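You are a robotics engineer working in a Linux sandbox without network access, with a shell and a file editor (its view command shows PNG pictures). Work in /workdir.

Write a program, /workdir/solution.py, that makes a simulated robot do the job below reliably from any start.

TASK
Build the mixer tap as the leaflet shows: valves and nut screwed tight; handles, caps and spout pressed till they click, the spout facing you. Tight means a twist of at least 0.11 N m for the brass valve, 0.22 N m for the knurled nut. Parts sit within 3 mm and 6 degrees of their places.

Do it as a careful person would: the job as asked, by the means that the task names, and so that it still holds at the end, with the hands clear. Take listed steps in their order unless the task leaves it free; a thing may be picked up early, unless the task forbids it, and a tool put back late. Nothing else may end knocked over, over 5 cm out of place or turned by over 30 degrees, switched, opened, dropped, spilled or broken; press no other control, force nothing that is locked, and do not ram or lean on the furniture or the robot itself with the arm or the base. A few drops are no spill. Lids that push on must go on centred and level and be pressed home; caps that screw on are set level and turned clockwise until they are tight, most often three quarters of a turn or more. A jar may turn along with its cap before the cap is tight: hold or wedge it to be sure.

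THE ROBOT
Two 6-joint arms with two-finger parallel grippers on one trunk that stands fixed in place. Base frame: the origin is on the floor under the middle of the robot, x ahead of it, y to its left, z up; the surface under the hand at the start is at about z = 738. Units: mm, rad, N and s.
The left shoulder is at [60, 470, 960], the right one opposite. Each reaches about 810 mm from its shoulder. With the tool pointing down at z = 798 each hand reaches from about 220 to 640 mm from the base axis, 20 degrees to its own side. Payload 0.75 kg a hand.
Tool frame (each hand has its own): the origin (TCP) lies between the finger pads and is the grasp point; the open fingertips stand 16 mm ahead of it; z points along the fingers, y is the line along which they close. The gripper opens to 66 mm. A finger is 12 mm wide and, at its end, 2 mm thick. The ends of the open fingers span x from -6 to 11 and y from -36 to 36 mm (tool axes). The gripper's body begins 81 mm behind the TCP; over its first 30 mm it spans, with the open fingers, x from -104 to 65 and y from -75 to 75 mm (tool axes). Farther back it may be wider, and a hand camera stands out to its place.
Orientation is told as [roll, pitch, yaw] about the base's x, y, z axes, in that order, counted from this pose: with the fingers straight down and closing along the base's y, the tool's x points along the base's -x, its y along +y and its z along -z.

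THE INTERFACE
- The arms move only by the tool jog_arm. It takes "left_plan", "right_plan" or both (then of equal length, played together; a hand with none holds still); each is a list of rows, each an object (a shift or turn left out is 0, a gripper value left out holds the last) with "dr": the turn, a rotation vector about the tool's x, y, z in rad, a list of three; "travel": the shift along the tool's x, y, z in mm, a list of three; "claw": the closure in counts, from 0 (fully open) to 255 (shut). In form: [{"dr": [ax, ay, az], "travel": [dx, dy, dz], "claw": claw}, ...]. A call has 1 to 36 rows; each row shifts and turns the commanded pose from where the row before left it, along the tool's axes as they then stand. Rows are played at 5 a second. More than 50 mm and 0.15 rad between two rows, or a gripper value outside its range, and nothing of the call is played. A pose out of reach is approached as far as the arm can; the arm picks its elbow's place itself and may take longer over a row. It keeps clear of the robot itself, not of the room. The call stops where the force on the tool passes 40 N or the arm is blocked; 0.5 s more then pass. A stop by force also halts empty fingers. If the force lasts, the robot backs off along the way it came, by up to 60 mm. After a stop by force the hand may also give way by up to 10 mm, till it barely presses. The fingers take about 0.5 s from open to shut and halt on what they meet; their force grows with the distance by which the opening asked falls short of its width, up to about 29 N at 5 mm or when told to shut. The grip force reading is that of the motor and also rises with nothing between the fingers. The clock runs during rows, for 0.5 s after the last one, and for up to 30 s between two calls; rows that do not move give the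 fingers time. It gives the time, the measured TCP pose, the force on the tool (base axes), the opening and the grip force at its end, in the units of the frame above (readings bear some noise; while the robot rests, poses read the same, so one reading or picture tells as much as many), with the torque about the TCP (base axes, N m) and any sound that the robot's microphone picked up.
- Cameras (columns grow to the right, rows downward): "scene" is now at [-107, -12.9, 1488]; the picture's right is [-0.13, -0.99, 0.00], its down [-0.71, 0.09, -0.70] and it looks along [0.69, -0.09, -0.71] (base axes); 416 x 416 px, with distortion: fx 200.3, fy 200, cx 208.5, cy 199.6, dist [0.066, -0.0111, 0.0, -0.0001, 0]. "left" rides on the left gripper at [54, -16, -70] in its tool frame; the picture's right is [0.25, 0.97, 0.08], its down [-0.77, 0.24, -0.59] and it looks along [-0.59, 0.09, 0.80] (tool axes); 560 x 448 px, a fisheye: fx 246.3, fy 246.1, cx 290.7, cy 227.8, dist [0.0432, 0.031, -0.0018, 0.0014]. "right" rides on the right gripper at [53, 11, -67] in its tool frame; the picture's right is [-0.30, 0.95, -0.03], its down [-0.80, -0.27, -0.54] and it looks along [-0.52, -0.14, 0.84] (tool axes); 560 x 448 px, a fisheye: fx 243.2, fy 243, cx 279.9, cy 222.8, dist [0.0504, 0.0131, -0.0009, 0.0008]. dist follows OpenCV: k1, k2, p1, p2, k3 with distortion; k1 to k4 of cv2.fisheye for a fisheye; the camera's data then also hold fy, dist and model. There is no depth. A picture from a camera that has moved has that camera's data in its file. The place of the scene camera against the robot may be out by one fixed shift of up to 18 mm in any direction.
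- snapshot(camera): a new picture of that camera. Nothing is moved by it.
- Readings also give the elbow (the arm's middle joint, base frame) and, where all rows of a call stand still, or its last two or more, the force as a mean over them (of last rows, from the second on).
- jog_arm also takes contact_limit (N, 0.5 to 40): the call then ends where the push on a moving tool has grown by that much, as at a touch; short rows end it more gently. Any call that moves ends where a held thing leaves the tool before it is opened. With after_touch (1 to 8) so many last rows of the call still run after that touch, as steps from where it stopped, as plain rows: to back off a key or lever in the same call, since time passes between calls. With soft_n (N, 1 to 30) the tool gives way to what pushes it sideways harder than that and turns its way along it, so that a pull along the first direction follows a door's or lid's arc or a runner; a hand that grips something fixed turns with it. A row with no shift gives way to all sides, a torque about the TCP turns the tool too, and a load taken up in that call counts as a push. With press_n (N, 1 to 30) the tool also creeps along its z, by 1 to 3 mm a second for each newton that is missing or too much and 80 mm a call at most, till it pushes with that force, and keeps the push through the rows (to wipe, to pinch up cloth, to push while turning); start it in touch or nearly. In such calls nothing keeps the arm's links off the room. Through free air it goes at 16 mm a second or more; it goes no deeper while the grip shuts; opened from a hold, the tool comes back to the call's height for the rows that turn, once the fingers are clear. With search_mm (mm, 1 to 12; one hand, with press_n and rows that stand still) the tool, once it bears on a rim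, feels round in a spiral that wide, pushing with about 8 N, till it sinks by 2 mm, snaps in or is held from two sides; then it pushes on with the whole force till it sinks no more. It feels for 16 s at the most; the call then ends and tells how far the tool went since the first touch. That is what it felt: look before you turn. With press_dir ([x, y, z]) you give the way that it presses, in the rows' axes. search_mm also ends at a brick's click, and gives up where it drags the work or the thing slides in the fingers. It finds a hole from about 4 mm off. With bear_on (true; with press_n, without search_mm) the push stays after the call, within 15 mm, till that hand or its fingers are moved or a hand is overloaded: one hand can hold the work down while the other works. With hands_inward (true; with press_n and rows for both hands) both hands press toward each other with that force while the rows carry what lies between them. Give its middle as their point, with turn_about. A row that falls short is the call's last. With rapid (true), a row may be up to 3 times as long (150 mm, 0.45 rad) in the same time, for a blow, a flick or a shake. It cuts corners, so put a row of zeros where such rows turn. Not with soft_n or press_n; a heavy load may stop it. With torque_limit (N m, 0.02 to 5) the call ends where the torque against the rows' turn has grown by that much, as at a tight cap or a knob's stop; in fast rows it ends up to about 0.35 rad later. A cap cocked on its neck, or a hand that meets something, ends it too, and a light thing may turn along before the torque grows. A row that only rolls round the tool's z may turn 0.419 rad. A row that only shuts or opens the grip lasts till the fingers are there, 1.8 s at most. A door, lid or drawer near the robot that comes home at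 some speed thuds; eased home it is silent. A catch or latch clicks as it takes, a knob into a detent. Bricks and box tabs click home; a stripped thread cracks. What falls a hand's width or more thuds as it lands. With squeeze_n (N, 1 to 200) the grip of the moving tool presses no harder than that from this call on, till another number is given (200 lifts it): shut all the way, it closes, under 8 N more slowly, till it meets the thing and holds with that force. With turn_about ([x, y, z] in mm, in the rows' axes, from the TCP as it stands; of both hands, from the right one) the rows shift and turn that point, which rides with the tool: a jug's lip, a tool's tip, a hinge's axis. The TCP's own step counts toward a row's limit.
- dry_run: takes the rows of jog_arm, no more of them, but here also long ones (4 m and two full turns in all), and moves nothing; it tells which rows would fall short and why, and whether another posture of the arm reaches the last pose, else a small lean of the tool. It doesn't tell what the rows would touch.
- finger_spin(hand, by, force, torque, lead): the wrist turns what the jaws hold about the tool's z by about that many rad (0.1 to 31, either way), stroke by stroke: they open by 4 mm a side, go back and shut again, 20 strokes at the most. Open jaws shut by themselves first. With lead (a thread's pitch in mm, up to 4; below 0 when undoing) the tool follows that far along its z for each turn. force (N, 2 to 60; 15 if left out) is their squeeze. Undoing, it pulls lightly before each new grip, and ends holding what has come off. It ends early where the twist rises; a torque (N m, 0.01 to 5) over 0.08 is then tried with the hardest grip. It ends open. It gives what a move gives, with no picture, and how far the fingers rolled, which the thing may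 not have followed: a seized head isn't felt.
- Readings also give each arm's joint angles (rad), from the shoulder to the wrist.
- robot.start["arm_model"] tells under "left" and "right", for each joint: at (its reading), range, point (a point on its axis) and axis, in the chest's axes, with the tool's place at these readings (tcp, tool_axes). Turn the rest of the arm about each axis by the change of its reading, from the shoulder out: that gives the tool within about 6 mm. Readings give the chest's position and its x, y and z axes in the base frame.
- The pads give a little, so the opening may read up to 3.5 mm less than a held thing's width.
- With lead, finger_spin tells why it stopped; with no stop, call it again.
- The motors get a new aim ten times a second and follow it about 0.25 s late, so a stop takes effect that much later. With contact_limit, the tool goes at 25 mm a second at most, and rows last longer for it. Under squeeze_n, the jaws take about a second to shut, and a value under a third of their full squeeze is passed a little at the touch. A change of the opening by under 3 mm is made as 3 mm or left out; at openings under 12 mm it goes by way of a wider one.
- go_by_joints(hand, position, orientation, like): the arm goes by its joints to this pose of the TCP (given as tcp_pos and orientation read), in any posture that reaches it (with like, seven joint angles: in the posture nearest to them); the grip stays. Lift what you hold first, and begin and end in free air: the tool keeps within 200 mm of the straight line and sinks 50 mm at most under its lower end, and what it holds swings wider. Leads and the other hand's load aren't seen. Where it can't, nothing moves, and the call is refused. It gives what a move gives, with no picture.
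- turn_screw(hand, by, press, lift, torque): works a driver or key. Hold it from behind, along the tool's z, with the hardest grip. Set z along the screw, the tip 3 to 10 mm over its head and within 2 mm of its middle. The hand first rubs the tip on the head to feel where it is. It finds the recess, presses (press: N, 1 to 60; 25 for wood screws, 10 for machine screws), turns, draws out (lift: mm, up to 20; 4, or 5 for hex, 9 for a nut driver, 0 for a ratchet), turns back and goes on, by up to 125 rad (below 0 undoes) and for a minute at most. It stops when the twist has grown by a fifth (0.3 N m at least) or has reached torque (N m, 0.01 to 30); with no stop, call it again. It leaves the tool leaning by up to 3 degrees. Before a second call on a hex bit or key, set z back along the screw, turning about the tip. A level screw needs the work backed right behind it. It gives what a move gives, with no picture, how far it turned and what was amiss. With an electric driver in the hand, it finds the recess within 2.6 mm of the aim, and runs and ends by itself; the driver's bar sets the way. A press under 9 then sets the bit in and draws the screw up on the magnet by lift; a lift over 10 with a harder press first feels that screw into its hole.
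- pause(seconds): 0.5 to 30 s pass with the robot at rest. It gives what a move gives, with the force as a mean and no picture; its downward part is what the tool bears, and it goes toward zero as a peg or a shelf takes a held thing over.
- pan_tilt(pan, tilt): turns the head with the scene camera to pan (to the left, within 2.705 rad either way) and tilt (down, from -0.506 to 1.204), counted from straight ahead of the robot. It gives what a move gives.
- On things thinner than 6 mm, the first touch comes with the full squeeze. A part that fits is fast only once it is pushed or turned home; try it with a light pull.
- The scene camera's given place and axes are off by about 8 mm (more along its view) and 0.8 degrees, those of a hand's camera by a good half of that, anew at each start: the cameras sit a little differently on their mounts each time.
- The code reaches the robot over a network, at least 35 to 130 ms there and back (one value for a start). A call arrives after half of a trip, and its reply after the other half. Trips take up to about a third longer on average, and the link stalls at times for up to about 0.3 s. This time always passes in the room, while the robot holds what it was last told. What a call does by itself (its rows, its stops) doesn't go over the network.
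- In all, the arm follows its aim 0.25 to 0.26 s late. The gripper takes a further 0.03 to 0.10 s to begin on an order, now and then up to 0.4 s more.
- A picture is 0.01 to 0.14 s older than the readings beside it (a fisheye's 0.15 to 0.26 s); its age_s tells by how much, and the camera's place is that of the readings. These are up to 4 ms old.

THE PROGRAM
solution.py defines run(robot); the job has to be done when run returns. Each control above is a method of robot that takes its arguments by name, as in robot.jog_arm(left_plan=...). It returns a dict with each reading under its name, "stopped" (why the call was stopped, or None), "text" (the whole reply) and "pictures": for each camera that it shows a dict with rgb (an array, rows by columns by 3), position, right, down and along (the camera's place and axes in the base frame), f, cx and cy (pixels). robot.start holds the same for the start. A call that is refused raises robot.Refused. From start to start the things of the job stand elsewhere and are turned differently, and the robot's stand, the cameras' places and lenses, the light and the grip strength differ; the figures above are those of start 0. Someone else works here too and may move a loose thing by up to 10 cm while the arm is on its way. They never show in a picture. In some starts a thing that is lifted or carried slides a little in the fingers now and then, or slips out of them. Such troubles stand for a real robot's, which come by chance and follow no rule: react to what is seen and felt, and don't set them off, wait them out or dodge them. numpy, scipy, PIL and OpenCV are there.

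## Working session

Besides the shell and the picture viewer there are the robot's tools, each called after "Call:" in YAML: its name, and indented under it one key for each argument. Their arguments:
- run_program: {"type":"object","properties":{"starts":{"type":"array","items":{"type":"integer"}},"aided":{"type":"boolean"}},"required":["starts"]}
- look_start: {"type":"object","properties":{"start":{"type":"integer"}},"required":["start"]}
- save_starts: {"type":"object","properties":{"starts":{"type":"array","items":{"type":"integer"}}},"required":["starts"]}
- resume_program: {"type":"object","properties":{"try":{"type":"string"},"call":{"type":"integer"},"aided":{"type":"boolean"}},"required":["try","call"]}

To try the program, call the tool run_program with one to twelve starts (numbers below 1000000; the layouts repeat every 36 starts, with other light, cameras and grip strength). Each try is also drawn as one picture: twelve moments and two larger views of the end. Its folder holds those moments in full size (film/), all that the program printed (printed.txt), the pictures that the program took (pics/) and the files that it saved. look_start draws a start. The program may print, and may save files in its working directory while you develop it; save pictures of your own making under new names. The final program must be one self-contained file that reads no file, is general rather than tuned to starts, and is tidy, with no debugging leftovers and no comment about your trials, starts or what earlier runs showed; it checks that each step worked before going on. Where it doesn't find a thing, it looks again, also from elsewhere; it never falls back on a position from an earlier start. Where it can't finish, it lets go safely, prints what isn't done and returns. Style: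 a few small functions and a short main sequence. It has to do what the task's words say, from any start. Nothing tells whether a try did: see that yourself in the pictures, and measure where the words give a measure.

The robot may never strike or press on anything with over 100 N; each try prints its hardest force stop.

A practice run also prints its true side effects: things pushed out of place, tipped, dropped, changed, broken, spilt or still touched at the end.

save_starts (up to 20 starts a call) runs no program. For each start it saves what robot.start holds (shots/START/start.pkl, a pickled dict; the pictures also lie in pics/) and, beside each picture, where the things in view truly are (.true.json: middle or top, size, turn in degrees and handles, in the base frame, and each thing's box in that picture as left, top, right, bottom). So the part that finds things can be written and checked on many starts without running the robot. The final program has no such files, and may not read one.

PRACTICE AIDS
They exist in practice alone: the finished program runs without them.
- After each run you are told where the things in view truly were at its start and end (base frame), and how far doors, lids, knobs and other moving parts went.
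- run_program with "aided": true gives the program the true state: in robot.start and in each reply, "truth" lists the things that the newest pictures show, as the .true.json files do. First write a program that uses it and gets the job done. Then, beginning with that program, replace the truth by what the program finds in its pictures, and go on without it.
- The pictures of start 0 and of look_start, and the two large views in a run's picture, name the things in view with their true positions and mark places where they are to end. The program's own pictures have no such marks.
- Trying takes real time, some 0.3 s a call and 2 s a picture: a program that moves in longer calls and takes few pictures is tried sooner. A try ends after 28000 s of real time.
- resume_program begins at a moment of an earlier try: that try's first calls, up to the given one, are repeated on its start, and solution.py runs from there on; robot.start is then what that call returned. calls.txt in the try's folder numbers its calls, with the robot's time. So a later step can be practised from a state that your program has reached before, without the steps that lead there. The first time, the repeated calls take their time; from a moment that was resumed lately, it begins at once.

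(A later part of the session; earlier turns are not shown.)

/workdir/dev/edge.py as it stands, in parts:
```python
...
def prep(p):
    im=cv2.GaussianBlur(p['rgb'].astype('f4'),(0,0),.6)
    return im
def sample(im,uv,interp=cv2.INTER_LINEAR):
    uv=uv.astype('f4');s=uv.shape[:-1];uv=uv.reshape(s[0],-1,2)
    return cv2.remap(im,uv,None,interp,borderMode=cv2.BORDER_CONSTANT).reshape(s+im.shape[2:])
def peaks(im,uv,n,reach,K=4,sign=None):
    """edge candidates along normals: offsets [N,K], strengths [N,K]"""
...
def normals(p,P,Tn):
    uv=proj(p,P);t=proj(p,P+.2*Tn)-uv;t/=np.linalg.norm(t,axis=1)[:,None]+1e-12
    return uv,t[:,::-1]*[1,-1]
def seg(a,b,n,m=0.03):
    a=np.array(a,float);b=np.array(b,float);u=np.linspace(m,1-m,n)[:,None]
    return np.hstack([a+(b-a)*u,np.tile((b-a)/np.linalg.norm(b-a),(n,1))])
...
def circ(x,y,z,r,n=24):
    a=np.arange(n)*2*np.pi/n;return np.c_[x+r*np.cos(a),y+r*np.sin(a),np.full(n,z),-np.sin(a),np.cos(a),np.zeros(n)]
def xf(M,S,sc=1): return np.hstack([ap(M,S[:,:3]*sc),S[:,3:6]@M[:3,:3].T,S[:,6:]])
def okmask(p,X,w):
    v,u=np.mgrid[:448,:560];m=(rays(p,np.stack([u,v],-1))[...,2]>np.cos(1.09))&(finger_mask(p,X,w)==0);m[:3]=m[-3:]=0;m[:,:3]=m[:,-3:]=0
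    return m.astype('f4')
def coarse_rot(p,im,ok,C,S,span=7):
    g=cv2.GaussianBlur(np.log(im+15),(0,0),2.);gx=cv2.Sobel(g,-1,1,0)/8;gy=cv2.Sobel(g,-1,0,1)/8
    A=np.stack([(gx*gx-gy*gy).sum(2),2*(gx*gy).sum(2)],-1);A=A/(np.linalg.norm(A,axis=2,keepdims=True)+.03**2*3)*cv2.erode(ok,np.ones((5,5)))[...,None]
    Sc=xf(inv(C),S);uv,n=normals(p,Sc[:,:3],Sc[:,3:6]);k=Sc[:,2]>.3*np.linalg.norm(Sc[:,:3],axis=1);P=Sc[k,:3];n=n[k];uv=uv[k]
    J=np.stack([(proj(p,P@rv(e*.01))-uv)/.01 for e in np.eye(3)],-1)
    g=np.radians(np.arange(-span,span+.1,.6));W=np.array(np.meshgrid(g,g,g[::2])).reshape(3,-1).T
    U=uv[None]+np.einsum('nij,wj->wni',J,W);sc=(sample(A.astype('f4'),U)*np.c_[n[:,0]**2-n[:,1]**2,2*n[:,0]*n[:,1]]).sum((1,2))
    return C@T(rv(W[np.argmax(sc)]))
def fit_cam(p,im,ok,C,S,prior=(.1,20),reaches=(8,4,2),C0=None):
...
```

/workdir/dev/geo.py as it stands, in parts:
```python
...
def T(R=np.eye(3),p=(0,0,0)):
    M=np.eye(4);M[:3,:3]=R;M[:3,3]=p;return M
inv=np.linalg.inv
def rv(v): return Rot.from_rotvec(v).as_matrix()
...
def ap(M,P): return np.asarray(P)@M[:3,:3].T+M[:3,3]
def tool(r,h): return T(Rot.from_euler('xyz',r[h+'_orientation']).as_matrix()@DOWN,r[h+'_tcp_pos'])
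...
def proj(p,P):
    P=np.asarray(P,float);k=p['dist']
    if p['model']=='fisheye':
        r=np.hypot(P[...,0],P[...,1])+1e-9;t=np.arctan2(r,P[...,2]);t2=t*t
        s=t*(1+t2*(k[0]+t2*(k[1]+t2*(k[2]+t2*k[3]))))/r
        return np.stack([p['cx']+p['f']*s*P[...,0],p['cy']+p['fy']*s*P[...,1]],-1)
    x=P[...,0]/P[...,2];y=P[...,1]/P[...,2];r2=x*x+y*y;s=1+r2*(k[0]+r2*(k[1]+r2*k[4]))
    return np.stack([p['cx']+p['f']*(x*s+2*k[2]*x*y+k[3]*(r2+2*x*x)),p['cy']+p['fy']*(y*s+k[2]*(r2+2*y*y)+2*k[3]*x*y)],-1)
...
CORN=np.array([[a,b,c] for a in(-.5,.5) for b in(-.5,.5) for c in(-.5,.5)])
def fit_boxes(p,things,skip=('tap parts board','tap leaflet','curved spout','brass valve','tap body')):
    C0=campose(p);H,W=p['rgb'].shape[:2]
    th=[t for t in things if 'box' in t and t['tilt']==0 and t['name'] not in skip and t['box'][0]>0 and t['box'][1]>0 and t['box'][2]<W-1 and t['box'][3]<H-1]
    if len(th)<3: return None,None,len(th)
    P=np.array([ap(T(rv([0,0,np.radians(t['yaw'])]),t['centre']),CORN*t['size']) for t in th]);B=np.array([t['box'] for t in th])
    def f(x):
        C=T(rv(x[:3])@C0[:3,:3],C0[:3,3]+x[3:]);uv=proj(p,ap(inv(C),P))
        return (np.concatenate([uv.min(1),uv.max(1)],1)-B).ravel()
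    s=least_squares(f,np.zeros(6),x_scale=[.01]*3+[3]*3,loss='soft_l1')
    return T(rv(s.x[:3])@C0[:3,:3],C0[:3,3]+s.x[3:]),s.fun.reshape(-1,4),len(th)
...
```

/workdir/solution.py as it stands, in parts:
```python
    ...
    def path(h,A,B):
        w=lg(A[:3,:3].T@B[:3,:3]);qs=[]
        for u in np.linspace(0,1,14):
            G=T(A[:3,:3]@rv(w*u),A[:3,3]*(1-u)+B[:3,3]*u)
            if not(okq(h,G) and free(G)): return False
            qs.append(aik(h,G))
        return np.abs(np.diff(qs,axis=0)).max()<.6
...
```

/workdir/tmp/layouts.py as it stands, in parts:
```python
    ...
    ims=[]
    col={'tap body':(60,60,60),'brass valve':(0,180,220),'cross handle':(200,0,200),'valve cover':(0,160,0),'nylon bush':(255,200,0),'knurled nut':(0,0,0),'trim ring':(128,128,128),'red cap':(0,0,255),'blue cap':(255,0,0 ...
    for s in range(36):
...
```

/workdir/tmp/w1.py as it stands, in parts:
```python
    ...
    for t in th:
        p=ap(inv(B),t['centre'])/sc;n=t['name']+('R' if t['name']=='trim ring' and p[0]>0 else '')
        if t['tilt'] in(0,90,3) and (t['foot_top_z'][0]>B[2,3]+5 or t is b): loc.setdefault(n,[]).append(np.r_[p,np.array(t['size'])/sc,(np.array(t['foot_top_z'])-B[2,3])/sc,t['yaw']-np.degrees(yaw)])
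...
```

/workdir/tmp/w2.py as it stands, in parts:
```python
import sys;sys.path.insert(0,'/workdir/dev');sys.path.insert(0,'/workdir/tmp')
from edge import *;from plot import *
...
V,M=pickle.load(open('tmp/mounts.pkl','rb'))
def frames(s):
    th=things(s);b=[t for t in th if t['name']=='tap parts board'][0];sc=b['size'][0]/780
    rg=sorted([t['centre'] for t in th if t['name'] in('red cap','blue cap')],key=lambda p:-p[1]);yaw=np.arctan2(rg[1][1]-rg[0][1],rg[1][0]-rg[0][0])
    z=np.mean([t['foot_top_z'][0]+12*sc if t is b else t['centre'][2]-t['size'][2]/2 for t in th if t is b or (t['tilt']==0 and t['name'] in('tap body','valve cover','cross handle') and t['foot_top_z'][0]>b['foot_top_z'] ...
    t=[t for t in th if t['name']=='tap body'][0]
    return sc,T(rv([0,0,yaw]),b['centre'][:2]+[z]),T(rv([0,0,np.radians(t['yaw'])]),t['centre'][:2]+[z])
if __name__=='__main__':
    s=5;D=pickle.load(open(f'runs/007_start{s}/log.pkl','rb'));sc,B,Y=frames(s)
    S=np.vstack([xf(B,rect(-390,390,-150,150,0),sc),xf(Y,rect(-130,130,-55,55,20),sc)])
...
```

View /workdir/tmp/m.png

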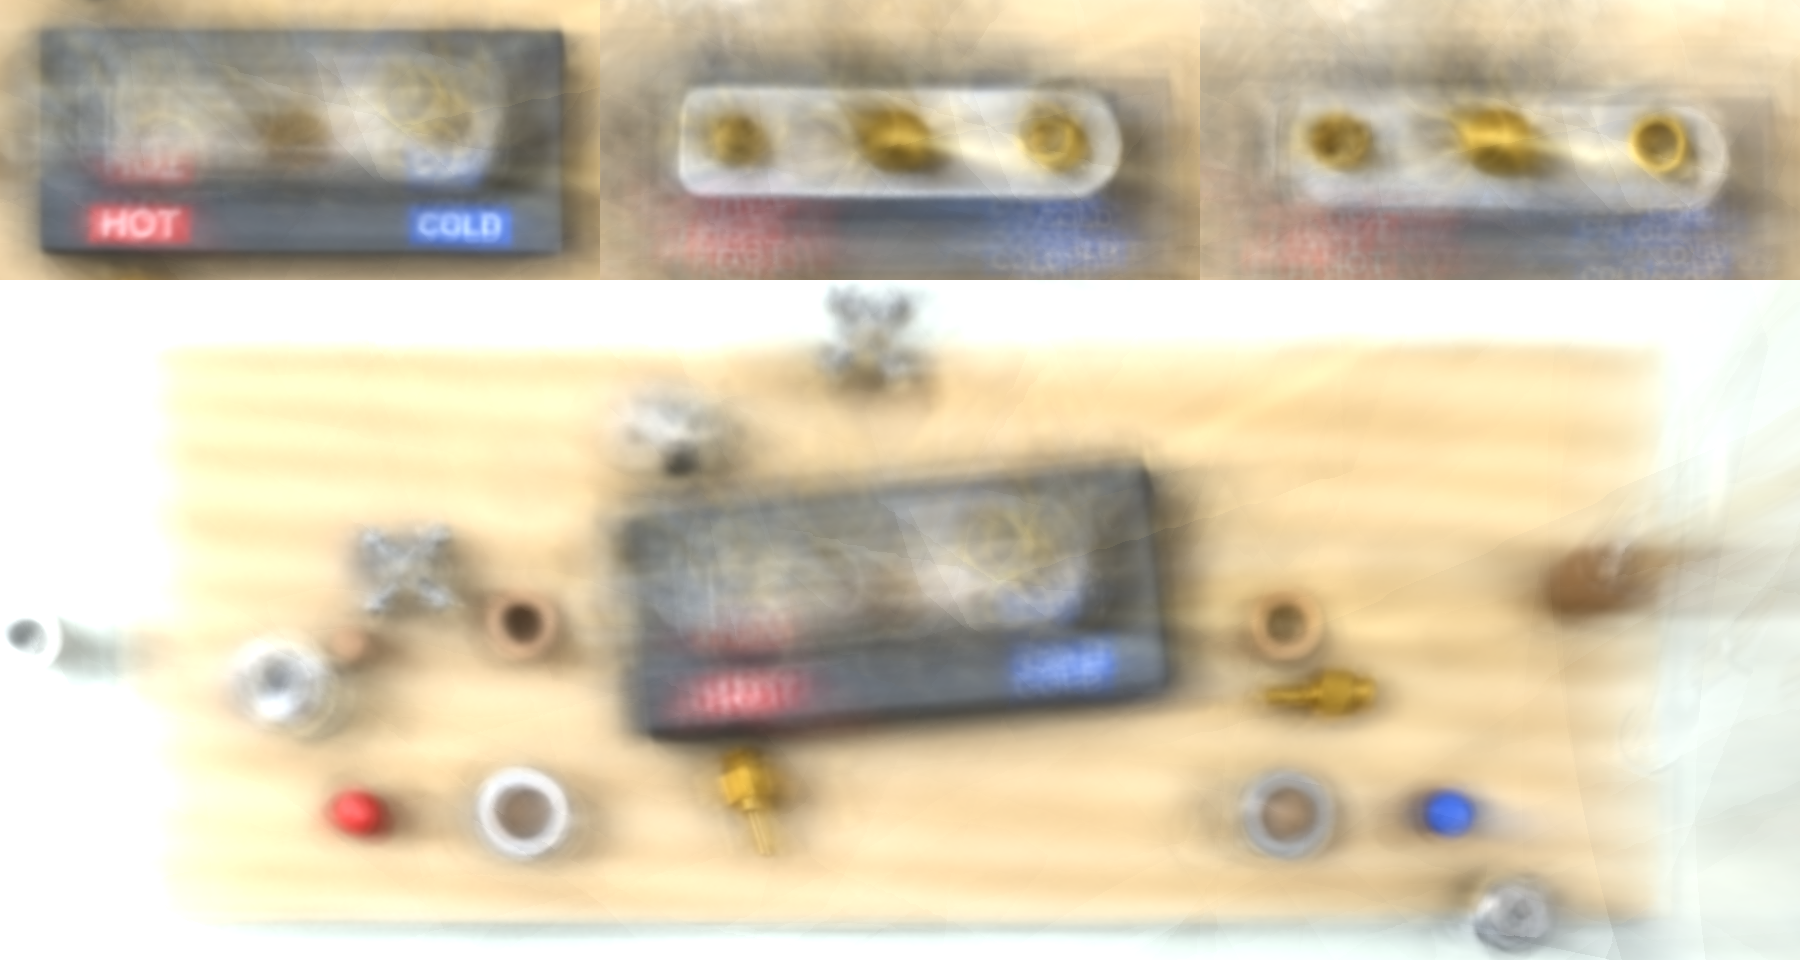

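```bash
cd /workdir && cat > dev/shapes.py <<'E'
from edge import *
from scipy.spatial import ConvexHull
# sample columns: P3 T3 n1(3) n2(3) w id
class Shape:
    def __init__(s,E=np.zeros((0,14)),solids=()): s.E=E;s.solids=list(solids)
    def __add__(s,o): return Shape(np.vstack([s.E,o.E]),s.solids+o.solids)
    def at(s,M):
        E=s.E.copy();E[:,:3]=ap(M,E[:,:3]);E[:,3:12]=(E[:,3:12].reshape(-1,3)@M[:3,:3].T).reshape(-1,9)
        return Shape(E,[(k,F@inv(M),g) for k,F,g in s.solids])
    def edges(s,eye):
        v=eye-s.E[:,:3];return s.E[(v*s.E[:,6:9]).sum(1)*(v*s.E[:,9:12]).sum(1)<=0]
    def hides(s,P,eye):
        out=np.zeros(len(P),bool)
        for k,F,g in s.solids:
            p=ap(F,P);d=ap(F,eye)-p;L=np.linalg.norm(d,axis=1);d/=L[:,None]
            if k=='hull':
                a=p@g[:,:3].T+g[:,3]+.2;b=d@g[:,:3].T+1e-9;t=-a/b
                out|=np.where(b<0,t,0).max(1).clip(0)<np.minimum(np.where(b>0,t,1e9).min(1),L)
            else:
                c=[0,0,(g[:,1].max()+g[:,1].min())/2];i=np.flatnonzero((np.cross(p-c,d)**2).sum(1)<g[:,0].max()**2+np.ptp(g[:,1])**2/4+1)
                if not len(i): continue
                p=p[i,:,None];d=d[i,:,None];e=np.roll(g,-1,0)-g;ln=np.hypot(*e.T)+1e-9;a,b=e[:,1]/ln,-e[:,0]/ln;u=a*g[:,0]+b*g[:,1]-b*p[:,2];w=b*d[:,2]
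                A=a*a*(d[:,0]**2+d[:,1]**2)-w*w+1e-12;B=a*a*(p[:,0]*d[:,0]+p[:,1]*d[:,1])+u*w;Cc=a*a*(p[:,0]**2+p[:,1]**2)-u*u;D=B*B-A*Cc
                for sg in(-1,1):
                    t=(-B+sg*np.sqrt(D.clip(0)))/A;al=((np.hypot(p[:,0]+t*d[:,0],p[:,1]+t*d[:,1])-g[:,0])*e[:,0]+(p[:,2]+t*d[:,2]-g[:,1])*e[:,1])/ln
                    out[i]|=((D>-1e-6)&(t>1)&(al>0)&(al<ln)).any(1)
        return out
IDS={}
def eid(k): return IDS.setdefault(k,len(IDS))
def lathe(name,prof,outline=1):
    g=np.array([tuple(v)+(1,)*(3-len(v)) for v in prof],float);E=[]
    for i,((r,z,w),(r2,z2,_)) in enumerate(zip(g,np.roll(g,-1,0))):
        if w and r:
            c=circ(0,0,z,r,int(np.clip(r*2.4,14,40)));E.append(np.c_[c,np.zeros((len(c),6)),np.full(len(c),w),np.full(len(c),eid((name,i,'c')))])
        if z2-z>3 and r and r2 and outline:
            a=np.arange(48)*np.pi/24;n=lambda a:np.c_[np.cos(a)*(z2-z),np.sin(a)*(z2-z),np.full(48,r-r2)];m=max(1,int((z2-z)/3.5))
            for u in (np.arange(m)+.5)/m:
                t=np.c_[np.cos(a)*(r2-r),np.sin(a)*(r2-r),np.full(48,z2-z)]/np.hypot(r2-r,z2-z)
                E.append(np.c_[circ(0,0,z+u*(z2-z),(r+u*(r2-r))*1.003,48)[:,:3],t,n(a-np.pi/48),n(a+np.pi/48),np.full(48,outline),np.full(48,eid((name,i,'s')))])
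    return Shape(np.vstack(E) if E else np.zeros((0,14)),[('lathe',np.eye(4),g[:,:2])])
def lines(name,pts,closed=True,step=5,w=1):
    pts=[np.array(p,float) for p in pts];E=[]
    for i,(a,b) in enumerate(zip(pts,pts[1:]+(pts[:1] if closed else []))):
        n=max(1,int(np.linalg.norm(b-a)/step));c=seg(a,b,n,.5/n);E.append(np.c_[c,np.zeros((n,6)),np.full(n,w),np.full(n,eid((name,i,'l')))])
    return Shape(np.vstack(E))
def hull(P): return Shape(solids=[('hull',np.eye(4),np.unique(ConvexHull(P).equations.round(5),axis=0))])
def prism(name,poly,z0,z1,step=5,foot=1,sides=1):
    s=hull([(x,y,z) for x,y in poly for z in(z0,z1)])+lines(name+'top',[(x,y,z1) for x,y in poly],step=step)
    if foot: s=s+lines(name+'foot',[(x,y,z0) for x,y in poly],step=step,w=foot)
    if sides:
        for i,(x,y) in enumerate(poly): s=s+lines(name+f'side{i}',[(x,y,z0),(x,y,z1)],False,step=min(step,6))
    return s
def oblong(x,y,a,b): return [(x-a,y-b),(x+a,y-b),(x+a,y+b),(x-a,y+b)]
P_=lambda x,y,z=0:T(p=[x,y,z])
SH={}
socket=lathe('socket',[(17,0,0),(17,12),(9.6,12),(9.6,0,0)])
capseat=lathe('capseat',[(13,0,0),(13,12),(7,12,0),(7,0,0)])
SH['board']=prism('board',oblong(0,0,390,150),-12,0,12,sides=0)+socket.at(P_(-190,0))+socket.at(P_(190,0))+lathe('peg',[(8.5,0,0),(8.5,12),(0,12),(0,0)]).at(P_(-275,-12))+capseat.at(P_(-270,-95))+capseat.at(P_(270,-95))+lathe('holder',[(16,0),(16,30),(10,30,0),(10,0,0)]).at(P_(345,18))
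boss=lathe('boss',[(12.5,45,0),(12.5,55),(9.6,55),(9.6,45,0)])
deck=[(-100,-27),(83,-27)]+[(83+27*np.sin(a),-27*np.cos(a)) for a in np.arange(1,8)*np.pi/8]+[(83,27),(-100,27),(-107,24),(-110,17),(-110,-17),(-107,-24)]
SH['body']=prism('base',oblong(0,0,130,55),0,20,7)+prism('deck',deck,20,45,8,0,0)+boss.at(P_(-80,0))+boss.at(P_(80,0))+lathe('neck',[(16,45,0),(16,85),(12.6,85),(12.6,45,0)])+lines('hot',[(x,y,20.3) for x,y in oblong(-80,-42,25,9)])+lines('cold',[(x,y,20.3) for x,y in oblong(80,-42,25,9)])
SH['ring']=lathe('ring',[(23,0),(23,7),(21,9),(13.2,9),(13.2,0)])
SH['bush']=lathe('bush',[(12,0),(12,21,0),(16,21),(16,28),(9.7,28),(9.7,0)])
SH['nut']=lathe('nut',[(21.3,0),(21.3,22,0),(20.3,24.5),(10.5,24.5),(10.5,19,0),(16.5,19,0),(16.5,0)])
SH['cover']=lathe('cover',[(19,0),(19,25),(16.3,28),(4.6,28),(4.6,25,0),(15,25,0),(15,0)])
SH['cap']=lathe('cap',[(6,0),(6,7,0),(10.5,7),(10.5,14),(0,15),(0,0)])
arm=lathe('arm',[(3.7,12,0),(3.7,19,0),(5.7,20,0),(5.7,25,0),(3.5,28,0),(0,28),(0,12)]).at(T(rv([0,np.pi/2,0]),[0,0,17]))
SH['handle']=lathe('hub',[(12.3,0),(12.3,25),(6.5,25),(6.5,18,0),(0,18),(0,0)])
for k in range(4): SH['handle']+=arm.at(T(rv([0,0,k*np.pi/2])))
SH['valve']=lathe('thread',[(9,0),(9,12,0),(0,12),(0,0)])+prism('hex',[(12.7*np.cos(a),12.7*np.sin(a)) for a in np.arange(6)*np.pi/3],12,27,3.5)+lathe('stem',[(7,27,0),(7,31),(4,31,0),(4,54),(0,54),(0,27)])
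NAME={'trim ring':'ring','nylon bush':'bush','knurled nut':'nut','valve cover':'cover','red cap':'cap','blue cap':'cap','cross handle':'handle','brass valve':'valve'}
HT={'ring':9,'bush':28,'nut':24.5,'cover':28,'cap':15,'handle':25,'valve':54}
def scl(s): return np.diag([s,s,s,1.])
E
cat > tmp/w3.py <<'E'
import sys;sys.path.insert(0,'/workdir/dev');sys.path.insert(0,'/workdir/tmp')
from shapes import *;from plot import *
from w2 import frames,M
import os
def partpose(t,sc):
    k=NAME[t['name']];R=rv([0,0,np.radians(t['yaw'])])@rv([np.radians(t['tilt']),0,0])
    return k,T(R,t['centre']-R@[0,0,HT[k]*sc/2])
def key(t): return (t['name'],tuple(t['centre']))
def run(s):
    D=pickle.load(open(f'runs/007_start{s}/log.pkl','rb'));sc,B,Y=frames(s)
    cur={key(t):t for t in D['start']['truth']+D['pics'][0]['truth'] if t['name'] in NAME and t['tilt'] in(0,90,180)}
    late={key(t) for e in D['pics'][45:] for t in e['truth']};cur={k:t for k,t in cur.items() if k in late}
    obj=[['board',B],['body',Y]]+[list(partpose(t,sc)) for t in cur.values()]
    cams={}
    if os.path.exists(f'tmp/ba{s}.pkl'): sc,obj,cams,_,_=pickle.load(open(f'tmp/ba{s}.pkl','rb'))
    X={h:T(p=[1.8,0,0])@M[s,h] for h in('left','right')};oks={}
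    ims={i:prep(e['pic']) for i,e in enumerate(D['pics']) if 'of' in e and e['of'][0]!='blue tray'}
    for it in range(3):
        W=Shape()
        for j,(k,P) in enumerate(obj):
            a=SH[k].at(P@scl(sc));a.E[:,13]+=1000*j;W=W+a
        n=6*len(obj);HH=np.zeros((n,n));bb=np.zeros(n);rec=[];info={};back={}
        for i,im in ims.items():
            e=D['pics'][i];h=e['h'];p=e['pic'];C0=tool(e['r'],h)@X[h]
            if h not in oks: oks[h]=okmask(p,X[h],66)
            ok=oks[h];C=cams.get(i,C0);E=W.edges(C[:3,3]);E=E[ap(inv(C),E[:,:3])[:,2]>0];E=E[~W.hides(E[:,:3],C[:3,3])]
            if i not in cams: C,_,_,_=fit_cam(p,im,ok,coarse_rot(p,im,ok,C0,E[::2]),E,C0=C0,prior=(.1,8))
            Sc=xf(inv(C),E);uv,nn=normals(p,Sc[:,:3],Sc[:,3:6]);k=sample(ok,uv[None])[0]>.9
            if k.sum()<30: continue
            E=E[k];P=Sc[k,:3];uv=uv[k];nn=nn[k];o,st=peaks(im,uv,nn,3);st=st*st/(st*st+.15**2);w=st*np.exp(-.5*(o/1.)**2);w/=w.sum(1,keepdims=True)+.15;ws=w.sum(1);d=(w*o).sum(1)/(ws+1e-9)
            G=np.stack([((proj(p,P+C[a,:3]*.01)-uv)*nn).sum(1)/.01 for a in range(3)],1)
            Jc=-np.c_[np.cross(E[:,:3]-C[:3,3],G),G];Jo=np.zeros((len(E),n));oi=(E[:,13]//1000).astype(int)
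            for j,(k_,Pj) in enumerate(obj):
                m=oi==j;Jo[m,6*j:6*j+6]=np.c_[np.cross(E[m,:3]-Pj[:3,3],G[m]),G[m]]
            Hc=Jc.T@(Jc*ws[:,None])+np.diag([100]*3+[.003]*3);Hco=Jc.T@(Jo*ws[:,None]);bc=Jc.T@(ws*d);Hi=inv(Hc)
            cams[i]=C;info[i]=(ws.mean(),np.sqrt(np.diag(Hi)),np.sqrt((ws*d*d).sum()/ws.sum()));back[i]=(Hi,Hco,bc)
            if ws.mean()>.4:
                HH+=Jo.T@(Jo*ws[:,None])-Hco.T@Hi@Hco;bb+=Jo.T@(ws*d)-Hco.T@Hi@bc
                Rj=np.array([o_[1][:3,:3] for o_ in obj])[oi];rad=np.cross(E[:,3:6]/sc,Rj[:,:,2]);rad=np.where(np.abs(E[:,6:9]).sum(1)[:,None]>0,E[:,6:9]+E[:,9:12],rad);rad/=np.linalg.norm(rad,axis=1)[:,None]+1e-9
                rec.append(np.c_[E[:,13]%1000,ws,d,(G*rad).sum(1)*sc,np.einsum('ni,nij->nj',G,Rj)*sc,np.linalg.norm(P,axis=1)])
        pr=np.concatenate([[1e9,1e9,1e9,1e4,1e4,1e4] if k=='board' else [1e9,1e9,30,.3,.3,1e4] for k,_ in obj]);dx=np.linalg.solve(HH+np.diag(pr),bb)
        for j in range(len(obj)): P=obj[j][1];obj[j][1]=T(rv(dx[6*j:6*j+3])@P[:3,:3],P[:3,3]+dx[6*j+3:6*j+6])
        for i,(Hi,Hco,bc) in back.items(): x=Hi@(bc-Hco@dx);cams[i]=T(rv(x[:3])@cams[i][:3,:3],cams[i][:3,3]+x[3:])
    cams={i:C for i,C in cams.items() if i in info and info[i][0]>.4}
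    print(s,len(cams),len(ims),np.mean([info[i][0] for i in cams]),np.mean([info[i][2] for i in cams]))
    pickle.dump((sc,obj,cams,info,np.vstack(rec)),open(f'tmp/ba{s}.pkl','wb'))
def report():
    R=np.vstack([pickle.load(open(f'tmp/ba{s}.pkl','rb'))[4] for s in(0,3,5,10,16,28)]);last=None
    for k,j in IDS.items():
        r=R[(R[:,0]==j)&(R[:,7]<260)]
        if len(r)<60 or 'side' in k[0]: continue
        A=r[:,[3,6]] if k[2]!='s' else r[:,[3]]
        if k[0] in('peg','holder','socket','boss') and k[2]=='c': A=r[:,[3,6,4,5]]
        x=np.linalg.solve(A.T@(A*r[:,1:2])+np.eye(A.shape[1]),A.T@(r[:,1]*r[:,2]))
        print(('\n'+k[0] if k[0]!=last else ' |'),f'{k[1]}{k[2]} s{r[:,1].mean():.2f}',' '.join(f'{v:+.1f}' for v in x),end='');last=k[0]
if __name__=='__main__':
    from multiprocessing import Pool
    Pool(2).map(run,(0,3,5,10,16,28));report()
E
export OMP_NUM_THREADS=1 OPENBLAS_NUM_THREADS=1; time python3 tmp/w3.py
```

```text
3 102 102 0.6156429059698412 0.7935142346926718
10 97 97 0.6460810061192458 0.7725466628736045
28 94 96 0.6349852319662582 0.7463154851118147
0 92 93 0.6264345691336057 0.7814344994241115
5 90 90 0.6520696524231469 0.7525018442082307
16 85 93 0.6252377377257201 0.7733771565812578

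socket 0s s0.61 -0.2 | 1c s0.63 -0.1 +0.7 +0.1 -0.2 | 2c s0.78 +0.4 +0.2 +0.0 -0.2
capseat 0s s0.67 +0.2 | 1c s0.55 +0.1 +0.1
boardtop 0l s0.72 -0.1 -0.3 | 1l s0.63 +0.5 -0.5 | 2l s0.67 -0.2 -0.3 | 3l s0.70 +0.2 -0.5
boardfoot 0l s0.71 -0.2 -0.7 | 3l s0.73 -0.1 +0.3
peg 0s s0.53 +0.0 | 1c s0.49 +0.0 +0.5 -0.1 +0.5
holder 0c s0.77 +0.4 +0.3 -0.1 +0.7 | 0s s0.66 +0.1 | 1c s0.52 +0.3 +0.2 -0.1 +0.2
boss 0s s0.72 +0.3 | 1c s0.52 +0.1 +0.2 +0.0 +0.1 | 2c s0.48 +0.1 +0.4 -0.0 -0.0
basetop 0l s0.52 -0.0 +0.9 | 1l s0.56 +0.0 +0.7 | 2l s0.61 +0.1 +1.2 | 3l s0.49 +0.2 +0.6
basefoot 0l s0.68 +0.4 +0.2 | 1l s0.70 -0.1 +0.1 | 2l s0.73 +0.1 +0.2 | 3l s0.71 +0.3 +0.9
decktop 0l s0.68 +0.0 +0.5 | 1l s0.63 +0.1 +0.4 | 2l s0.58 +0.1 +0.3 | 3l s0.64 +0.1 +0.4 | 4l s0.69 -0.1 +0.4 | 5l s0.63 -0.0 +0.4 | 6l s0.63 +0.0 +0.5 | 7l s0.62 -0.0 +0.8 | 8l s0.69 +0.0 +0.4 | 9l s0.72 -0.1 +0.5 | 10l s0.64 -0.1 +0.2 | 11l s0.58 -0.2 +0.5 | 12l s0.58 -0.1 +0.5 | 13l s0.58 -0.2 +0.4 | 14l s0.57 -0.3 +0.3
neck 0s s0.78 +0.2 | 1c s0.62 -0.1 -0.3 | 2c s0.63 +0.3 -0.3
hot 0l s0.64 +0.2 +0.6 | 1l s0.45 -0.1 +1.2 | 2l s0.68 +0.3 +0.1 | 3l s0.49 +0.3 +0.3
cold 0l s0.63 +0.1 +0.1 | 1l s0.54 -0.3 +1.0 | 2l s0.67 +0.0 +0.5 | 3l s0.44 +0.1 +0.7
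ring 0c s0.71 -0.3 -0.5 | 0s s0.59 -0.4 | 1c s0.69 -0.3 -0.2 | 2c s0.73 +0.3 -0.1 | 3c s0.75 +0.5 -0.1 | 4c s0.42 +0.7 -0.6
bush 0c s0.69 +0.1 +0.3 | 0s s0.66 +0.3 | 2c s0.60 -0.1 -0.5 | 2s s0.70 -0.1 | 3c s0.75 +0.1 +0.4 | 4c s0.82 -0.0 -0.4 | 5c s0.83 +0.1 -0.3
nut 0c s0.47 -0.1 -0.1 | 0s s0.50 -0.0 | 2c s0.70 -0.4 -0.0 | 3c s0.77 +0.1 -0.1 | 6c s0.52 +0.5 +0.1
cover 0c s0.41 -0.2 -0.6 | 0s s0.44 -0.3 | 1c s0.56 -0.6 -0.1 | 2c s0.56 -0.3 -0.2 | 3c s0.74 -0.1 -0.3 | 6c s0.58 +0.0 -0.6
cap 2c s0.70 -0.5 -1.4 | 2s s0.79 -0.2 | 3c s0.71 +0.1 -0.6
arm 0s s0.49 -0.2 | 2s s0.42 -0.2
hub 0c s0.33 -0.3 -0.3 | 0s s0.49 -0.4 | 1c s0.64 -0.2 +0.1 | 2c s0.67 +0.1 -0.1
thread 0c s0.58 -0.5 +0.4 | 0s s0.68 -0.2
hextop 0l s0.42 +0.2 -0.5 | 1l s0.43 -0.1 -0.3 | 2l s0.41 -0.0 -0.5 | 3l s0.47 +0.2 -0.6 | 4l s0.44 -0.0 +0.0 | 5l s0.48 +0.3 -0.7
hexfoot 0l s0.55 +0.2 -0.4 | 1l s0.52 -0.2 -0.4 | 2l s0.58 +0.0 -0.4 | 3l s0.54 +0.2 -0.3 | 5l s0.54 +0.3 -0.3
stem 0s s0.59 +0.5 | 1c s0.63 +0.0 +0.0 | 2s s0.73 -0.2 | 3c s0.59 -0.4 -0.1
real	1m23.491s
user	2m10.355s
sys	0m29.694s
```

```bash
cd /workdir && python3 - <<'E'
s=open('dev/shapes.py').read()
for a,b in [("(17,0,0),(17,12),(9.6,12),(9.6,0,0)","(16.7,0,0),(16.7,13),(10.2,13),(10.2,0,0)"),("(13,0,0),(13,12),(7,12,0)","(13.2,0,0),(13.2,12.2),(7,12.2,0)"),("(8.5,12),(0,12)","(8.5,13),(0,13)"),("P_(-275,-12)","P_(-275,-11)"),("(16,0),(16,30),","(16.4,0),(16.4,30),"),("P_(345,18)","P_(345,20)"),
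("(12.5,45,0),(12.5,55),(9.6,55),(9.6,45,0)","(12.8,46,0),(12.8,56),(9.7,56),(9.7,46,0)"),("oblong(0,0,130,55),0,20","oblong(0,0,130,55),0,22"),("deck,20,45","deck,22,46"),("20.3) for","22.3) for"),("(16,45,0),(16,85),(12.6,85),(12.6,45,0)","(16,46,0),(16,85),(13,85),(13,46,0)"),
("(23,0),(23,7),(21,9),(13.2,9),(13.2,0)","(22.7,0),(22.7,7),(21.3,9),(14,9),(14,0,0)"),("(12,0),(12,21,0),(16,21)","(12.4,0),(12.4,20,0),(16,20)"),("(20.3,24.5)","(19.7,24.5)"),("(16.5,19,0),(16.5,0)","(17,19,0),(17,0)"),("(19,0),(19,25),(16.3,28),(4.6,28),(4.6,25,0)","(18.5,0),(18.2,25),(16,28),(4.5,28),(4.5,25,0)"),
("(6,7,0),(10.5,7),(10.5,14)","(6,5,0),(10.3,5),(10.3,13)"),("(12.3,0),(12.3,25),(6.5,25),(6.5,18,0)","(12,0),(12,25),(6.6,25),(6.6,18,0)"),("(9,0),(9,12,0),(0,12)","(8.6,0),(8.8,11,0),(0,11)"),("],12,27,3.5)","],11,26,3.5)"),("(7,27,0),(7,31),(4,31,0),(4,54),(0,54),(0,27)","(7.6,26,0),(7.3,31),(3.7,31,0),(3.6,54),(0,54),(0,26)"),("(3.7,12,0),(3.7,19,0),(5.7,20,0),(5.7,25,0)","(3.4,12,0),(3.4,19,0),(5.4,20,0),(5.4,25,0)")]:
    assert a in s,a; s=s.replace(a,b)
open('dev/shapes.py','w').write(s)
E
export OMP_NUM_THREADS=1 OPENBLAS_NUM_THREADS=1; python3 tmp/w3.py >/dev/null; python3 tmp/w3.py | grep -v -e decktop -e hex
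cat > tmp/k1.py <<'E'
import sys;sys.path.insert(0,'/workdir/dev');sys.path.insert(0,'/workdir/tmp')
from shapes import *;from plot import *
from w2 import M
out={}
for s in(0,3,5,10,16,28):
    D=pickle.load(open(f'runs/007_start{s}/log.pkl','rb'));sc,obj,cams,info,_=pickle.load(open(f'tmp/ba{s}.pkl','rb'))
    for h in('left','right'):
        K=Kin(D['start'],h);X=T(p=[1.8,0,0])@M[s,h];L=[]
        for i,C in cams.items():
            e=D['pics'][i]
            if e['h']!=h or info[i][0]<.55 or info[i][1][3:].max()>1.2: continue
            G=tool(e['r'],h);L.append((G,C@inv(X),K.ik(G,qof(e['r'],h)),K.ik(e['cmd'][h],qof(e['r'],h)),i))
        out[s,h]=(K,L);dp=np.array([b[:3,3]-a[:3,3] for a,b,*_ in L]);dr=np.degrees([lg(b@inv(a)) for a,b,*_ in L])
        print(s,h,len(L),'dp',dp.mean(0),dp.std(0),'dr',dr.mean(0),dr.std(0))
pickle.dump(out,open('tmp/kin.pkl','wb'))
E
python3 tmp/k1.py
```

```text
3 102 102 0.6575960121486529 0.6894529563258627
5 90 90 0.6892019486600051 0.6559047895786189
16 90 93 0.6563093768853181 0.6923282961783103
0 92 93 0.6586671779990584 0.696538942574129
10 97 97 0.6889849975514954 0.6696066385615231
28 95 96 0.6664470742982884 0.6532583455358207

socket 0s s0.63 -0.0 | 1c s0.65 +0.2 +0.4 +0.1 -0.1 | 2c s0.81 -0.1 -0.1 -0.0 -0.1
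capseat 0s s0.69 +0.1 | 1c s0.56 +0.1 -0.1
boardtop 0l s0.74 -0.1 -0.4 | 1l s0.68 +0.1 -0.1 | 2l s0.72 -0.1 -0.4 | 3l s0.71 +0.2 -0.5
boardfoot 0l s0.70 -0.3 -1.0 | 3l s0.75 -0.1 +0.3
peg 0s s0.66 +0.1 | 1c s0.64 +0.1 +0.3 -0.2 +0.3
holder 0c s0.82 +0.3 +0.3 +0.1 -0.0 | 0s s0.77 +0.2 | 1c s0.58 +0.3 +0.3 +0.1 -0.1
boss 0s s0.76 +0.2 | 1c s0.55 +0.0 +0.2 +0.0 +0.0 | 2c s0.51 +0.1 +0.6 -0.0 -0.0
basetop 0l s0.68 -0.0 +0.8 | 1l s0.67 -0.1 +1.1 | 2l s0.71 -0.0 +1.1 | 3l s0.65 -0.0 +0.9
basefoot 0l s0.73 +0.1 -0.2 | 1l s0.72 +0.0 +0.5 | 2l s0.76 +0.1 +0.0 | 3l s0.75 +0.1 +0.7
neck 0s s0.80 +0.2 | 1c s0.61 -0.2 -0.4 | 2c s0.65 +0.2 -0.4
hot 0l s0.73 +0.3 +0.5 | 1l s0.64 -0.1 +1.2 | 2l s0.75 +0.2 +0.1 | 3l s0.61 +0.3 +0.8
cold 0l s0.67 +0.4 +0.6 | 1l s0.66 +0.0 +0.8 | 2l s0.74 +0.0 +0.4 | 3l s0.61 +0.2 +0.9
ring 0c s0.72 -0.2 -0.6 | 0s s0.65 -0.2 | 1c s0.73 -0.2 -0.3 | 2c s0.76 +0.2 +0.0 | 3c s0.80 -0.1 +0.1
bush 0c s0.68 -0.1 +0.3 | 0s s0.69 +0.1 | 2c s0.61 -0.1 +0.0 | 2s s0.70 -0.0 | 3c s0.77 +0.1 +0.3 | 4c s0.81 +0.0 -0.6 | 5c s0.81 +0.1 -0.4
nut 0c s0.47 -0.2 -0.1 | 0s s0.52 +0.0 | 2c s0.76 -0.1 +0.0 | 3c s0.78 +0.1 -0.1 | 6c s0.60 +0.3 +0.1
cover 0c s0.42 +0.0 -0.5 | 0s s0.52 -0.1 | 1c s0.71 -0.2 -0.0 | 2c s0.60 -0.4 -0.0 | 3c s0.80 +0.1 -0.2 | 6c s0.59 +0.1 -0.7
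cap 2c s0.77 -0.3 -0.5 | 2s s0.81 -0.1 | 3c s0.76 +0.2 -0.3
arm 0s s0.51 -0.2 | 2s s0.45 -0.2
hub 0c s0.38 -0.3 -0.3 | 0s s0.53 -0.2 | 1c s0.65 +0.1 +0.1 | 2c s0.68 +0.1 -0.1
thread 0c s0.67 -0.4 +0.3 | 0s s0.76 +0.0
stem 0s s0.68 +0.3 | 1c s0.65 -0.1 -0.1 | 2s s0.77 +0.0 | 3c s0.65 -0.3 -0.1
0 left 43 dp [-0.13  5.44 -0.69] [1.8  2.74 2.44] dr [-0.88  2.33  3.05] [0.72 0.51 0.63]
0 right 48 dp [ 0.19 -1.2  -1.29] [1.22 0.9  1.54] dr [-1.36 -0.27  0.46] [0.26 0.65 0.29]
3 left 46 dp [-0.78 -0.54 -0.22] [1.2  1.46 1.47] dr [ 1.24 -0.96  4.23] [1.54 1.27 0.66]
3 right 49 dp [ 0.2   0.82 -0.98] [0.92 1.24 1.03] dr [-1.11 -0.79  4.54] [0.7  0.69 0.29]
5 left 50 dp [-1.49 -1.76  0.02] [1.62 1.99 0.87] dr [-0.8  -0.88 -0.59] [0.59 0.42 0.35]
5 right 38 dp [ 0.45 -0.05 -0.98] [1.26 1.15 0.85] dr [-0.36 -0.59 -2.46] [0.76 0.54 0.38]
10 left 42 dp [-0.43  6.    1.6 ] [2.76 3.22 3.26] dr [-1.87  3.18 -0.04] [1.33 1.04 1.1 ]
10 right 49 dp [-0.31 -0.38 -0.41] [0.98 1.17 0.96] dr [-0.62 -0.31  0.85] [0.37 0.44 0.27]
16 left 32 dp [-3.4  -4.91 -1.28] [2.5  3.59 2.72] dr [ 1.87 -4.22 -6.52] [1.01 1.03 0.71]
16 right 47 dp [-3.77  4.69 -0.33] [2.69 2.81 1.84] dr [ 2.32 -1.63 -1.08] [0.89 0.59 0.71]
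28 left 39 dp [-0.03  4.07  0.6 ] [2.06 2.   2.12] dr [-0.9   2.1   6.36] [0.69 0.88 0.57]
28 right 44 dp [-0.06 -3.3  -0.  ] [1.31 1.64 1.65] dr [ 0.87  1.97 -4.21] [0.52 0.73 0.43]
```

```bash
cd /workdir && sed -i 's/oblong(0,0,130,55),0,22/oblong(0,0,130,55),0,24/; s/deck,22,46/deck,24,46/; s/22.3) for/24.3) for/g; s/(10.3,5),(10.3,13)/(10,4.3),(10.4,12.5)/; s/(6,5,0)/(6,4.3,0)/; s/(16,28),(4.5/(15.3,28),(4.5/; s/(16.7,13),(10.2,13)/(16.8,13.5),(10.1,13.5)/; s/(8.5,13),(0,13)/(8.6,14),(0,14)/;s/P_(-275,-11)/P_(-275,-10)/;s/(16.4,0),(16.4,30)/(16.8,0),(16.8,30)/' dev/shapes.py && export OMP_NUM_THREADS=1 OPENBLAS_NUM_THREADS=1; python3 tmp/w3.py >/dev/null; python3 tmp/w3.py | grep -v -e decktop -e hex -e '^[0-9]' | cut -c1-150 | head -16; python3 tmp/k1.py > /dev/null
cat > tmp/k2.py <<'E'
import sys;sys.path.insert(0,'/workdir/dev');sys.path.insert(0,'/workdir/tmp')
from shapes import *;from plot import *
out=pickle.load(open('tmp/kin.pkl','rb'))
def grav(K,q):
    G,J=K.fk(q,True);c=G[:3,:3]@[-15,0,-90];Jc=J[:3]+np.cross(J[3:].T,c).T
    return -Jc[2]/np.array([1,450,300,100,100,100])
for (s,h),(K,L) in out.items():
    line=f'{s} {h[0]} '
    for mode in range(4):
        g=np.array([grav(K,l[2]) for l in L]);sn=np.array([np.tanh((l[3]-l[2]+[0,.006,0,0,0,0])/.003) for l in L]);qm=np.mean([l[2] for l in L],0)
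        def f(x,raw=False):
            r=[]
            for k,(G,Tt,q,qc,i) in enumerate(L):
                P=T(rv([0,0,x[30]]),x[31:34])@K.fk(q+x[:6]+x[12:18]*g[k]+x[18:24]*sn[k]+x[24:30]*(q-qm))@se3(x[6:12]);P[:3,3]=(P[:3,3]-[450,-70,750])*(1+x[34])+[450,-70,750]
                r.append(np.r_[Tt[:3,3]-P[:3,3],np.degrees(lg(Tt@inv(P)))])
            if raw: return np.array(r)
            return np.r_[(np.array(r)/[.6,.6,.6,.2,.2,.2]).ravel(),x/np.r_[[.1]*6,[.005]*3,[.7]*3,[.03 if mode>0 else 1e-6]*6,[.01 if mode>1 else 1e-6]*6,[.02 if mode>2 else 1e-6]*6,.001,.5,.5,.5,.001]]
        z=least_squares(f,np.zeros(35),x_scale='jac',loss='soft_l1',max_nfev=6);r=f(z.x,True);sd=np.median(np.abs(r),0)*1.48
        line+=f'| {np.linalg.norm(sd[:3]):.2f} {np.linalg.norm(sd[3:]):.2f} '
        if mode==1: l2=f'off {np.round(z.x[:6]*1e3)} g {np.round(z.x[13:18]*1e3)} mnt {z.x[9:12].round(1)}'
        if mode==2: l2+=f' bl {np.round(z.x[18:24]*1e3)}'
    print(line,l2)
E
python3 tmp/k2.py
```

```text
socket 0s s0.64 -0.1 | 1c s0.66 +0.1 +0.4 +0.1 -0.1 | 2c s0.82 -0.1 -0.2 -0.0 -0.1
capseat 0s s0.70 +0.1 | 1c s0.57 +0.2 +0.0
boardtop 0l s0.75 -0.2 -0.4 | 1l s0.69 +0.4 -0.5 | 2l s0.75 -0.0 -0.3 | 3l s0.72 +0.2 -0.4
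boardfoot 0l s0.71 -0.3 -1.2 | 3l s0.74 -0.1 +0.4
peg 0s s0.70 +0.1 | 1c s0.67 -0.0 -0.2 -0.2 +0.0
holder 0c s0.82 -0.0 +0.2 +0.0 -0.1 | 0s s0.77 -0.2 | 1c s0.58 +0.0 +0.3 +0.1 -0.2
boss 0s s0.77 +0.2 | 1c s0.54 +0.0 +0.3 +0.0 +0.0 | 2c s0.48 +0.1 +0.6 -0.0 -0.0
basetop 0l s0.77 -0.1 -0.1 | 1l s0.79 -0.2 +0.6 | 2l s0.81 -0.2 +0.2 | 3l s0.81 -0.1 +0.1
basefoot 0l s0.76 -0.1 -0.1 | 1l s0.74 +0.0 +0.5 | 2l s0.78 +0.1 +0.1 | 3l s0.76 -0.0 +0.6
neck 0s s0.81 +0.2 | 1c s0.62 -0.2 -0.4 | 2c s0.66 +0.3 -0.5
hot 0l s0.80 +0.3 +0.2 | 1l s0.78 +0.0 +0.6 | 2l s0.79 +0.1 -0.1 | 3l s0.77 +0.3 +0.6
cold 0l s0.76 +0.5 +0.4 | 1l s0.77 +0.2 +0.6 | 2l s0.81 +0.0 +0.2 | 3l s0.75 +0.1 +0.6
ring 0c s0.73 -0.1 -0.6 | 0s s0.65 -0.2 | 1c s0.74 -0.2 -0.3 | 2c s0.76 +0.2 +0.1 | 3c s0.81 -0.1 +0.1
bush 0c s0.68 -0.1 +0.3 | 0s s0.70 +0.0 | 2c s0.61 -0.1 +0.0 | 2s s0.71 -0.0 | 3c s0.77 +0.1 +0.3 | 4c s0.81 +0.0 -0.6 | 5c s0.81 +0.1 -0.4
nut 0c s0.47 -0.2 -0.2 | 0s s0.52 +0.0 | 2c s0.76 -0.1 +0.0 | 3c s0.78 +0.1 -0.1 | 6c s0.59 +0.2 +0.2
0 l | 2.60 1.88 | 2.49 1.72 | 2.70 1.65 | 2.83 1.83  off [-5.  0.  1. 14.  8. 30.] g [  0.   1. -10.  24. -14.] mnt [-0.3  0.7 -0.1] bl [ 2.  0.  1. -6.  1.  4.]
0 r | 1.24 0.69 | 1.33 0.65 | 1.41 0.65 | 1.26 0.71  off [  1.   1.   1. -15.   5.  -0.] g [ 1.  1. -6.  3. -4.] mnt [ 0.3  0.3 -0.1] bl [ 1. -0.  1.  3.  1.  0.]
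3 l | 1.49 1.09 | 1.44 1.11 | 1.46 1.10 | 1.37 1.20  off [  1.   0.   0. -10.  -0.  52.] g [0. 0. 3. 0. 9.] mnt [ 0.4 -0.4 -0. ] bl [ 0.  1. -0. -0.  2. -0.]
3 r | 1.48 1.20 | 1.41 1.21 | 1.35 1.26 | 1.28 1.29  off [  1.   0.  -0.  -3.  -1. -48.] g [ 0. -0.  0. -1.  1.] mnt [0.1 0.3 0.1] bl [ 0. -0.  0.  2.  1.  2.]
5 l | 1.15 0.63 | 1.19 0.49 | 1.08 0.41 | 1.07 0.49  off [  3.  -1.  -1.   3. -13.  -6.] g [-1. -1. 13.  3. -1.] mnt [ 0.9 -0.1  0.2] bl [ 0. -0.  0.  1. -7.  1.]
5 r | 1.16 0.28 | 1.03 0.30 | 1.15 0.34 | 1.07 0.31  off [  2.  -0.   1. -12.  -4.  32.] g [-0.  1. -1. -1.  4.] mnt [0.6 0.3 0.3] bl [-0. -0.  0.  1. -0.  1.]
10 l | 2.86 2.60 | 2.66 2.39 | 2.57 2.38 | 2.51 2.42  off [-3. -1.  0. 14.  6. -5.] g [ -1.   1. -31.  30. -23.] mnt [ 0.4  0.9 -0.6] bl [ 1. -1. -0. -3.  1. -3.]
10 r | 0.97 0.27 | 0.92 0.30 | 0.95 0.28 | 0.71 0.28  off [  2.   0.   0. -13.   2.  -4.] g [-0.  0.  2.  2. -7.] mnt [0.5 0.4 0.1] bl [ 0. -0. -0.  2. -1.  0.]
16 l | 4.75 3.44 | 3.97 3.26 | 4.20 2.98 | 3.92 3.21  off [  7.   0.  -1. -16.  -9. -90.] g [  0.  -1.  28. -22.  -5.] mnt [ 0.9 -1.3  0.3] bl [  0.  -1.  -1.   9.  -5. -20.]
16 r | 2.27 1.53 | 2.10 1.24 | 2.16 1.12 | 2.00 1.19  off [  4.  -1.  -1.  13. -21.   8.] g [ -1.  -1.  17. -24.  -3.] mnt [1.6 0.9 0.2] bl [-0.  0. -0.  6.  1. -2.]
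28 l | 3.02 2.08 | 2.98 2.06 | 3.02 2.39 | 3.04 2.24  off [-2. -0.  1.  6.  4. 94.] g [-0.  0. -0.  5.  0.] mnt [ 0.3  0.5 -0.2] bl [-1.  0. -0. -3.  1.  7.]
28 r | 2.05 1.39 | 2.05 1.34 | 2.18 1.34 | 1.97 1.34  off [-3. -0.  0. 12.  7. 56.] g [-1.  0. -7.  7. -3.] mnt [ 0.1 -0.5 -0.1] bl [ 0. -0.  0.  5.  0. -0.]
```

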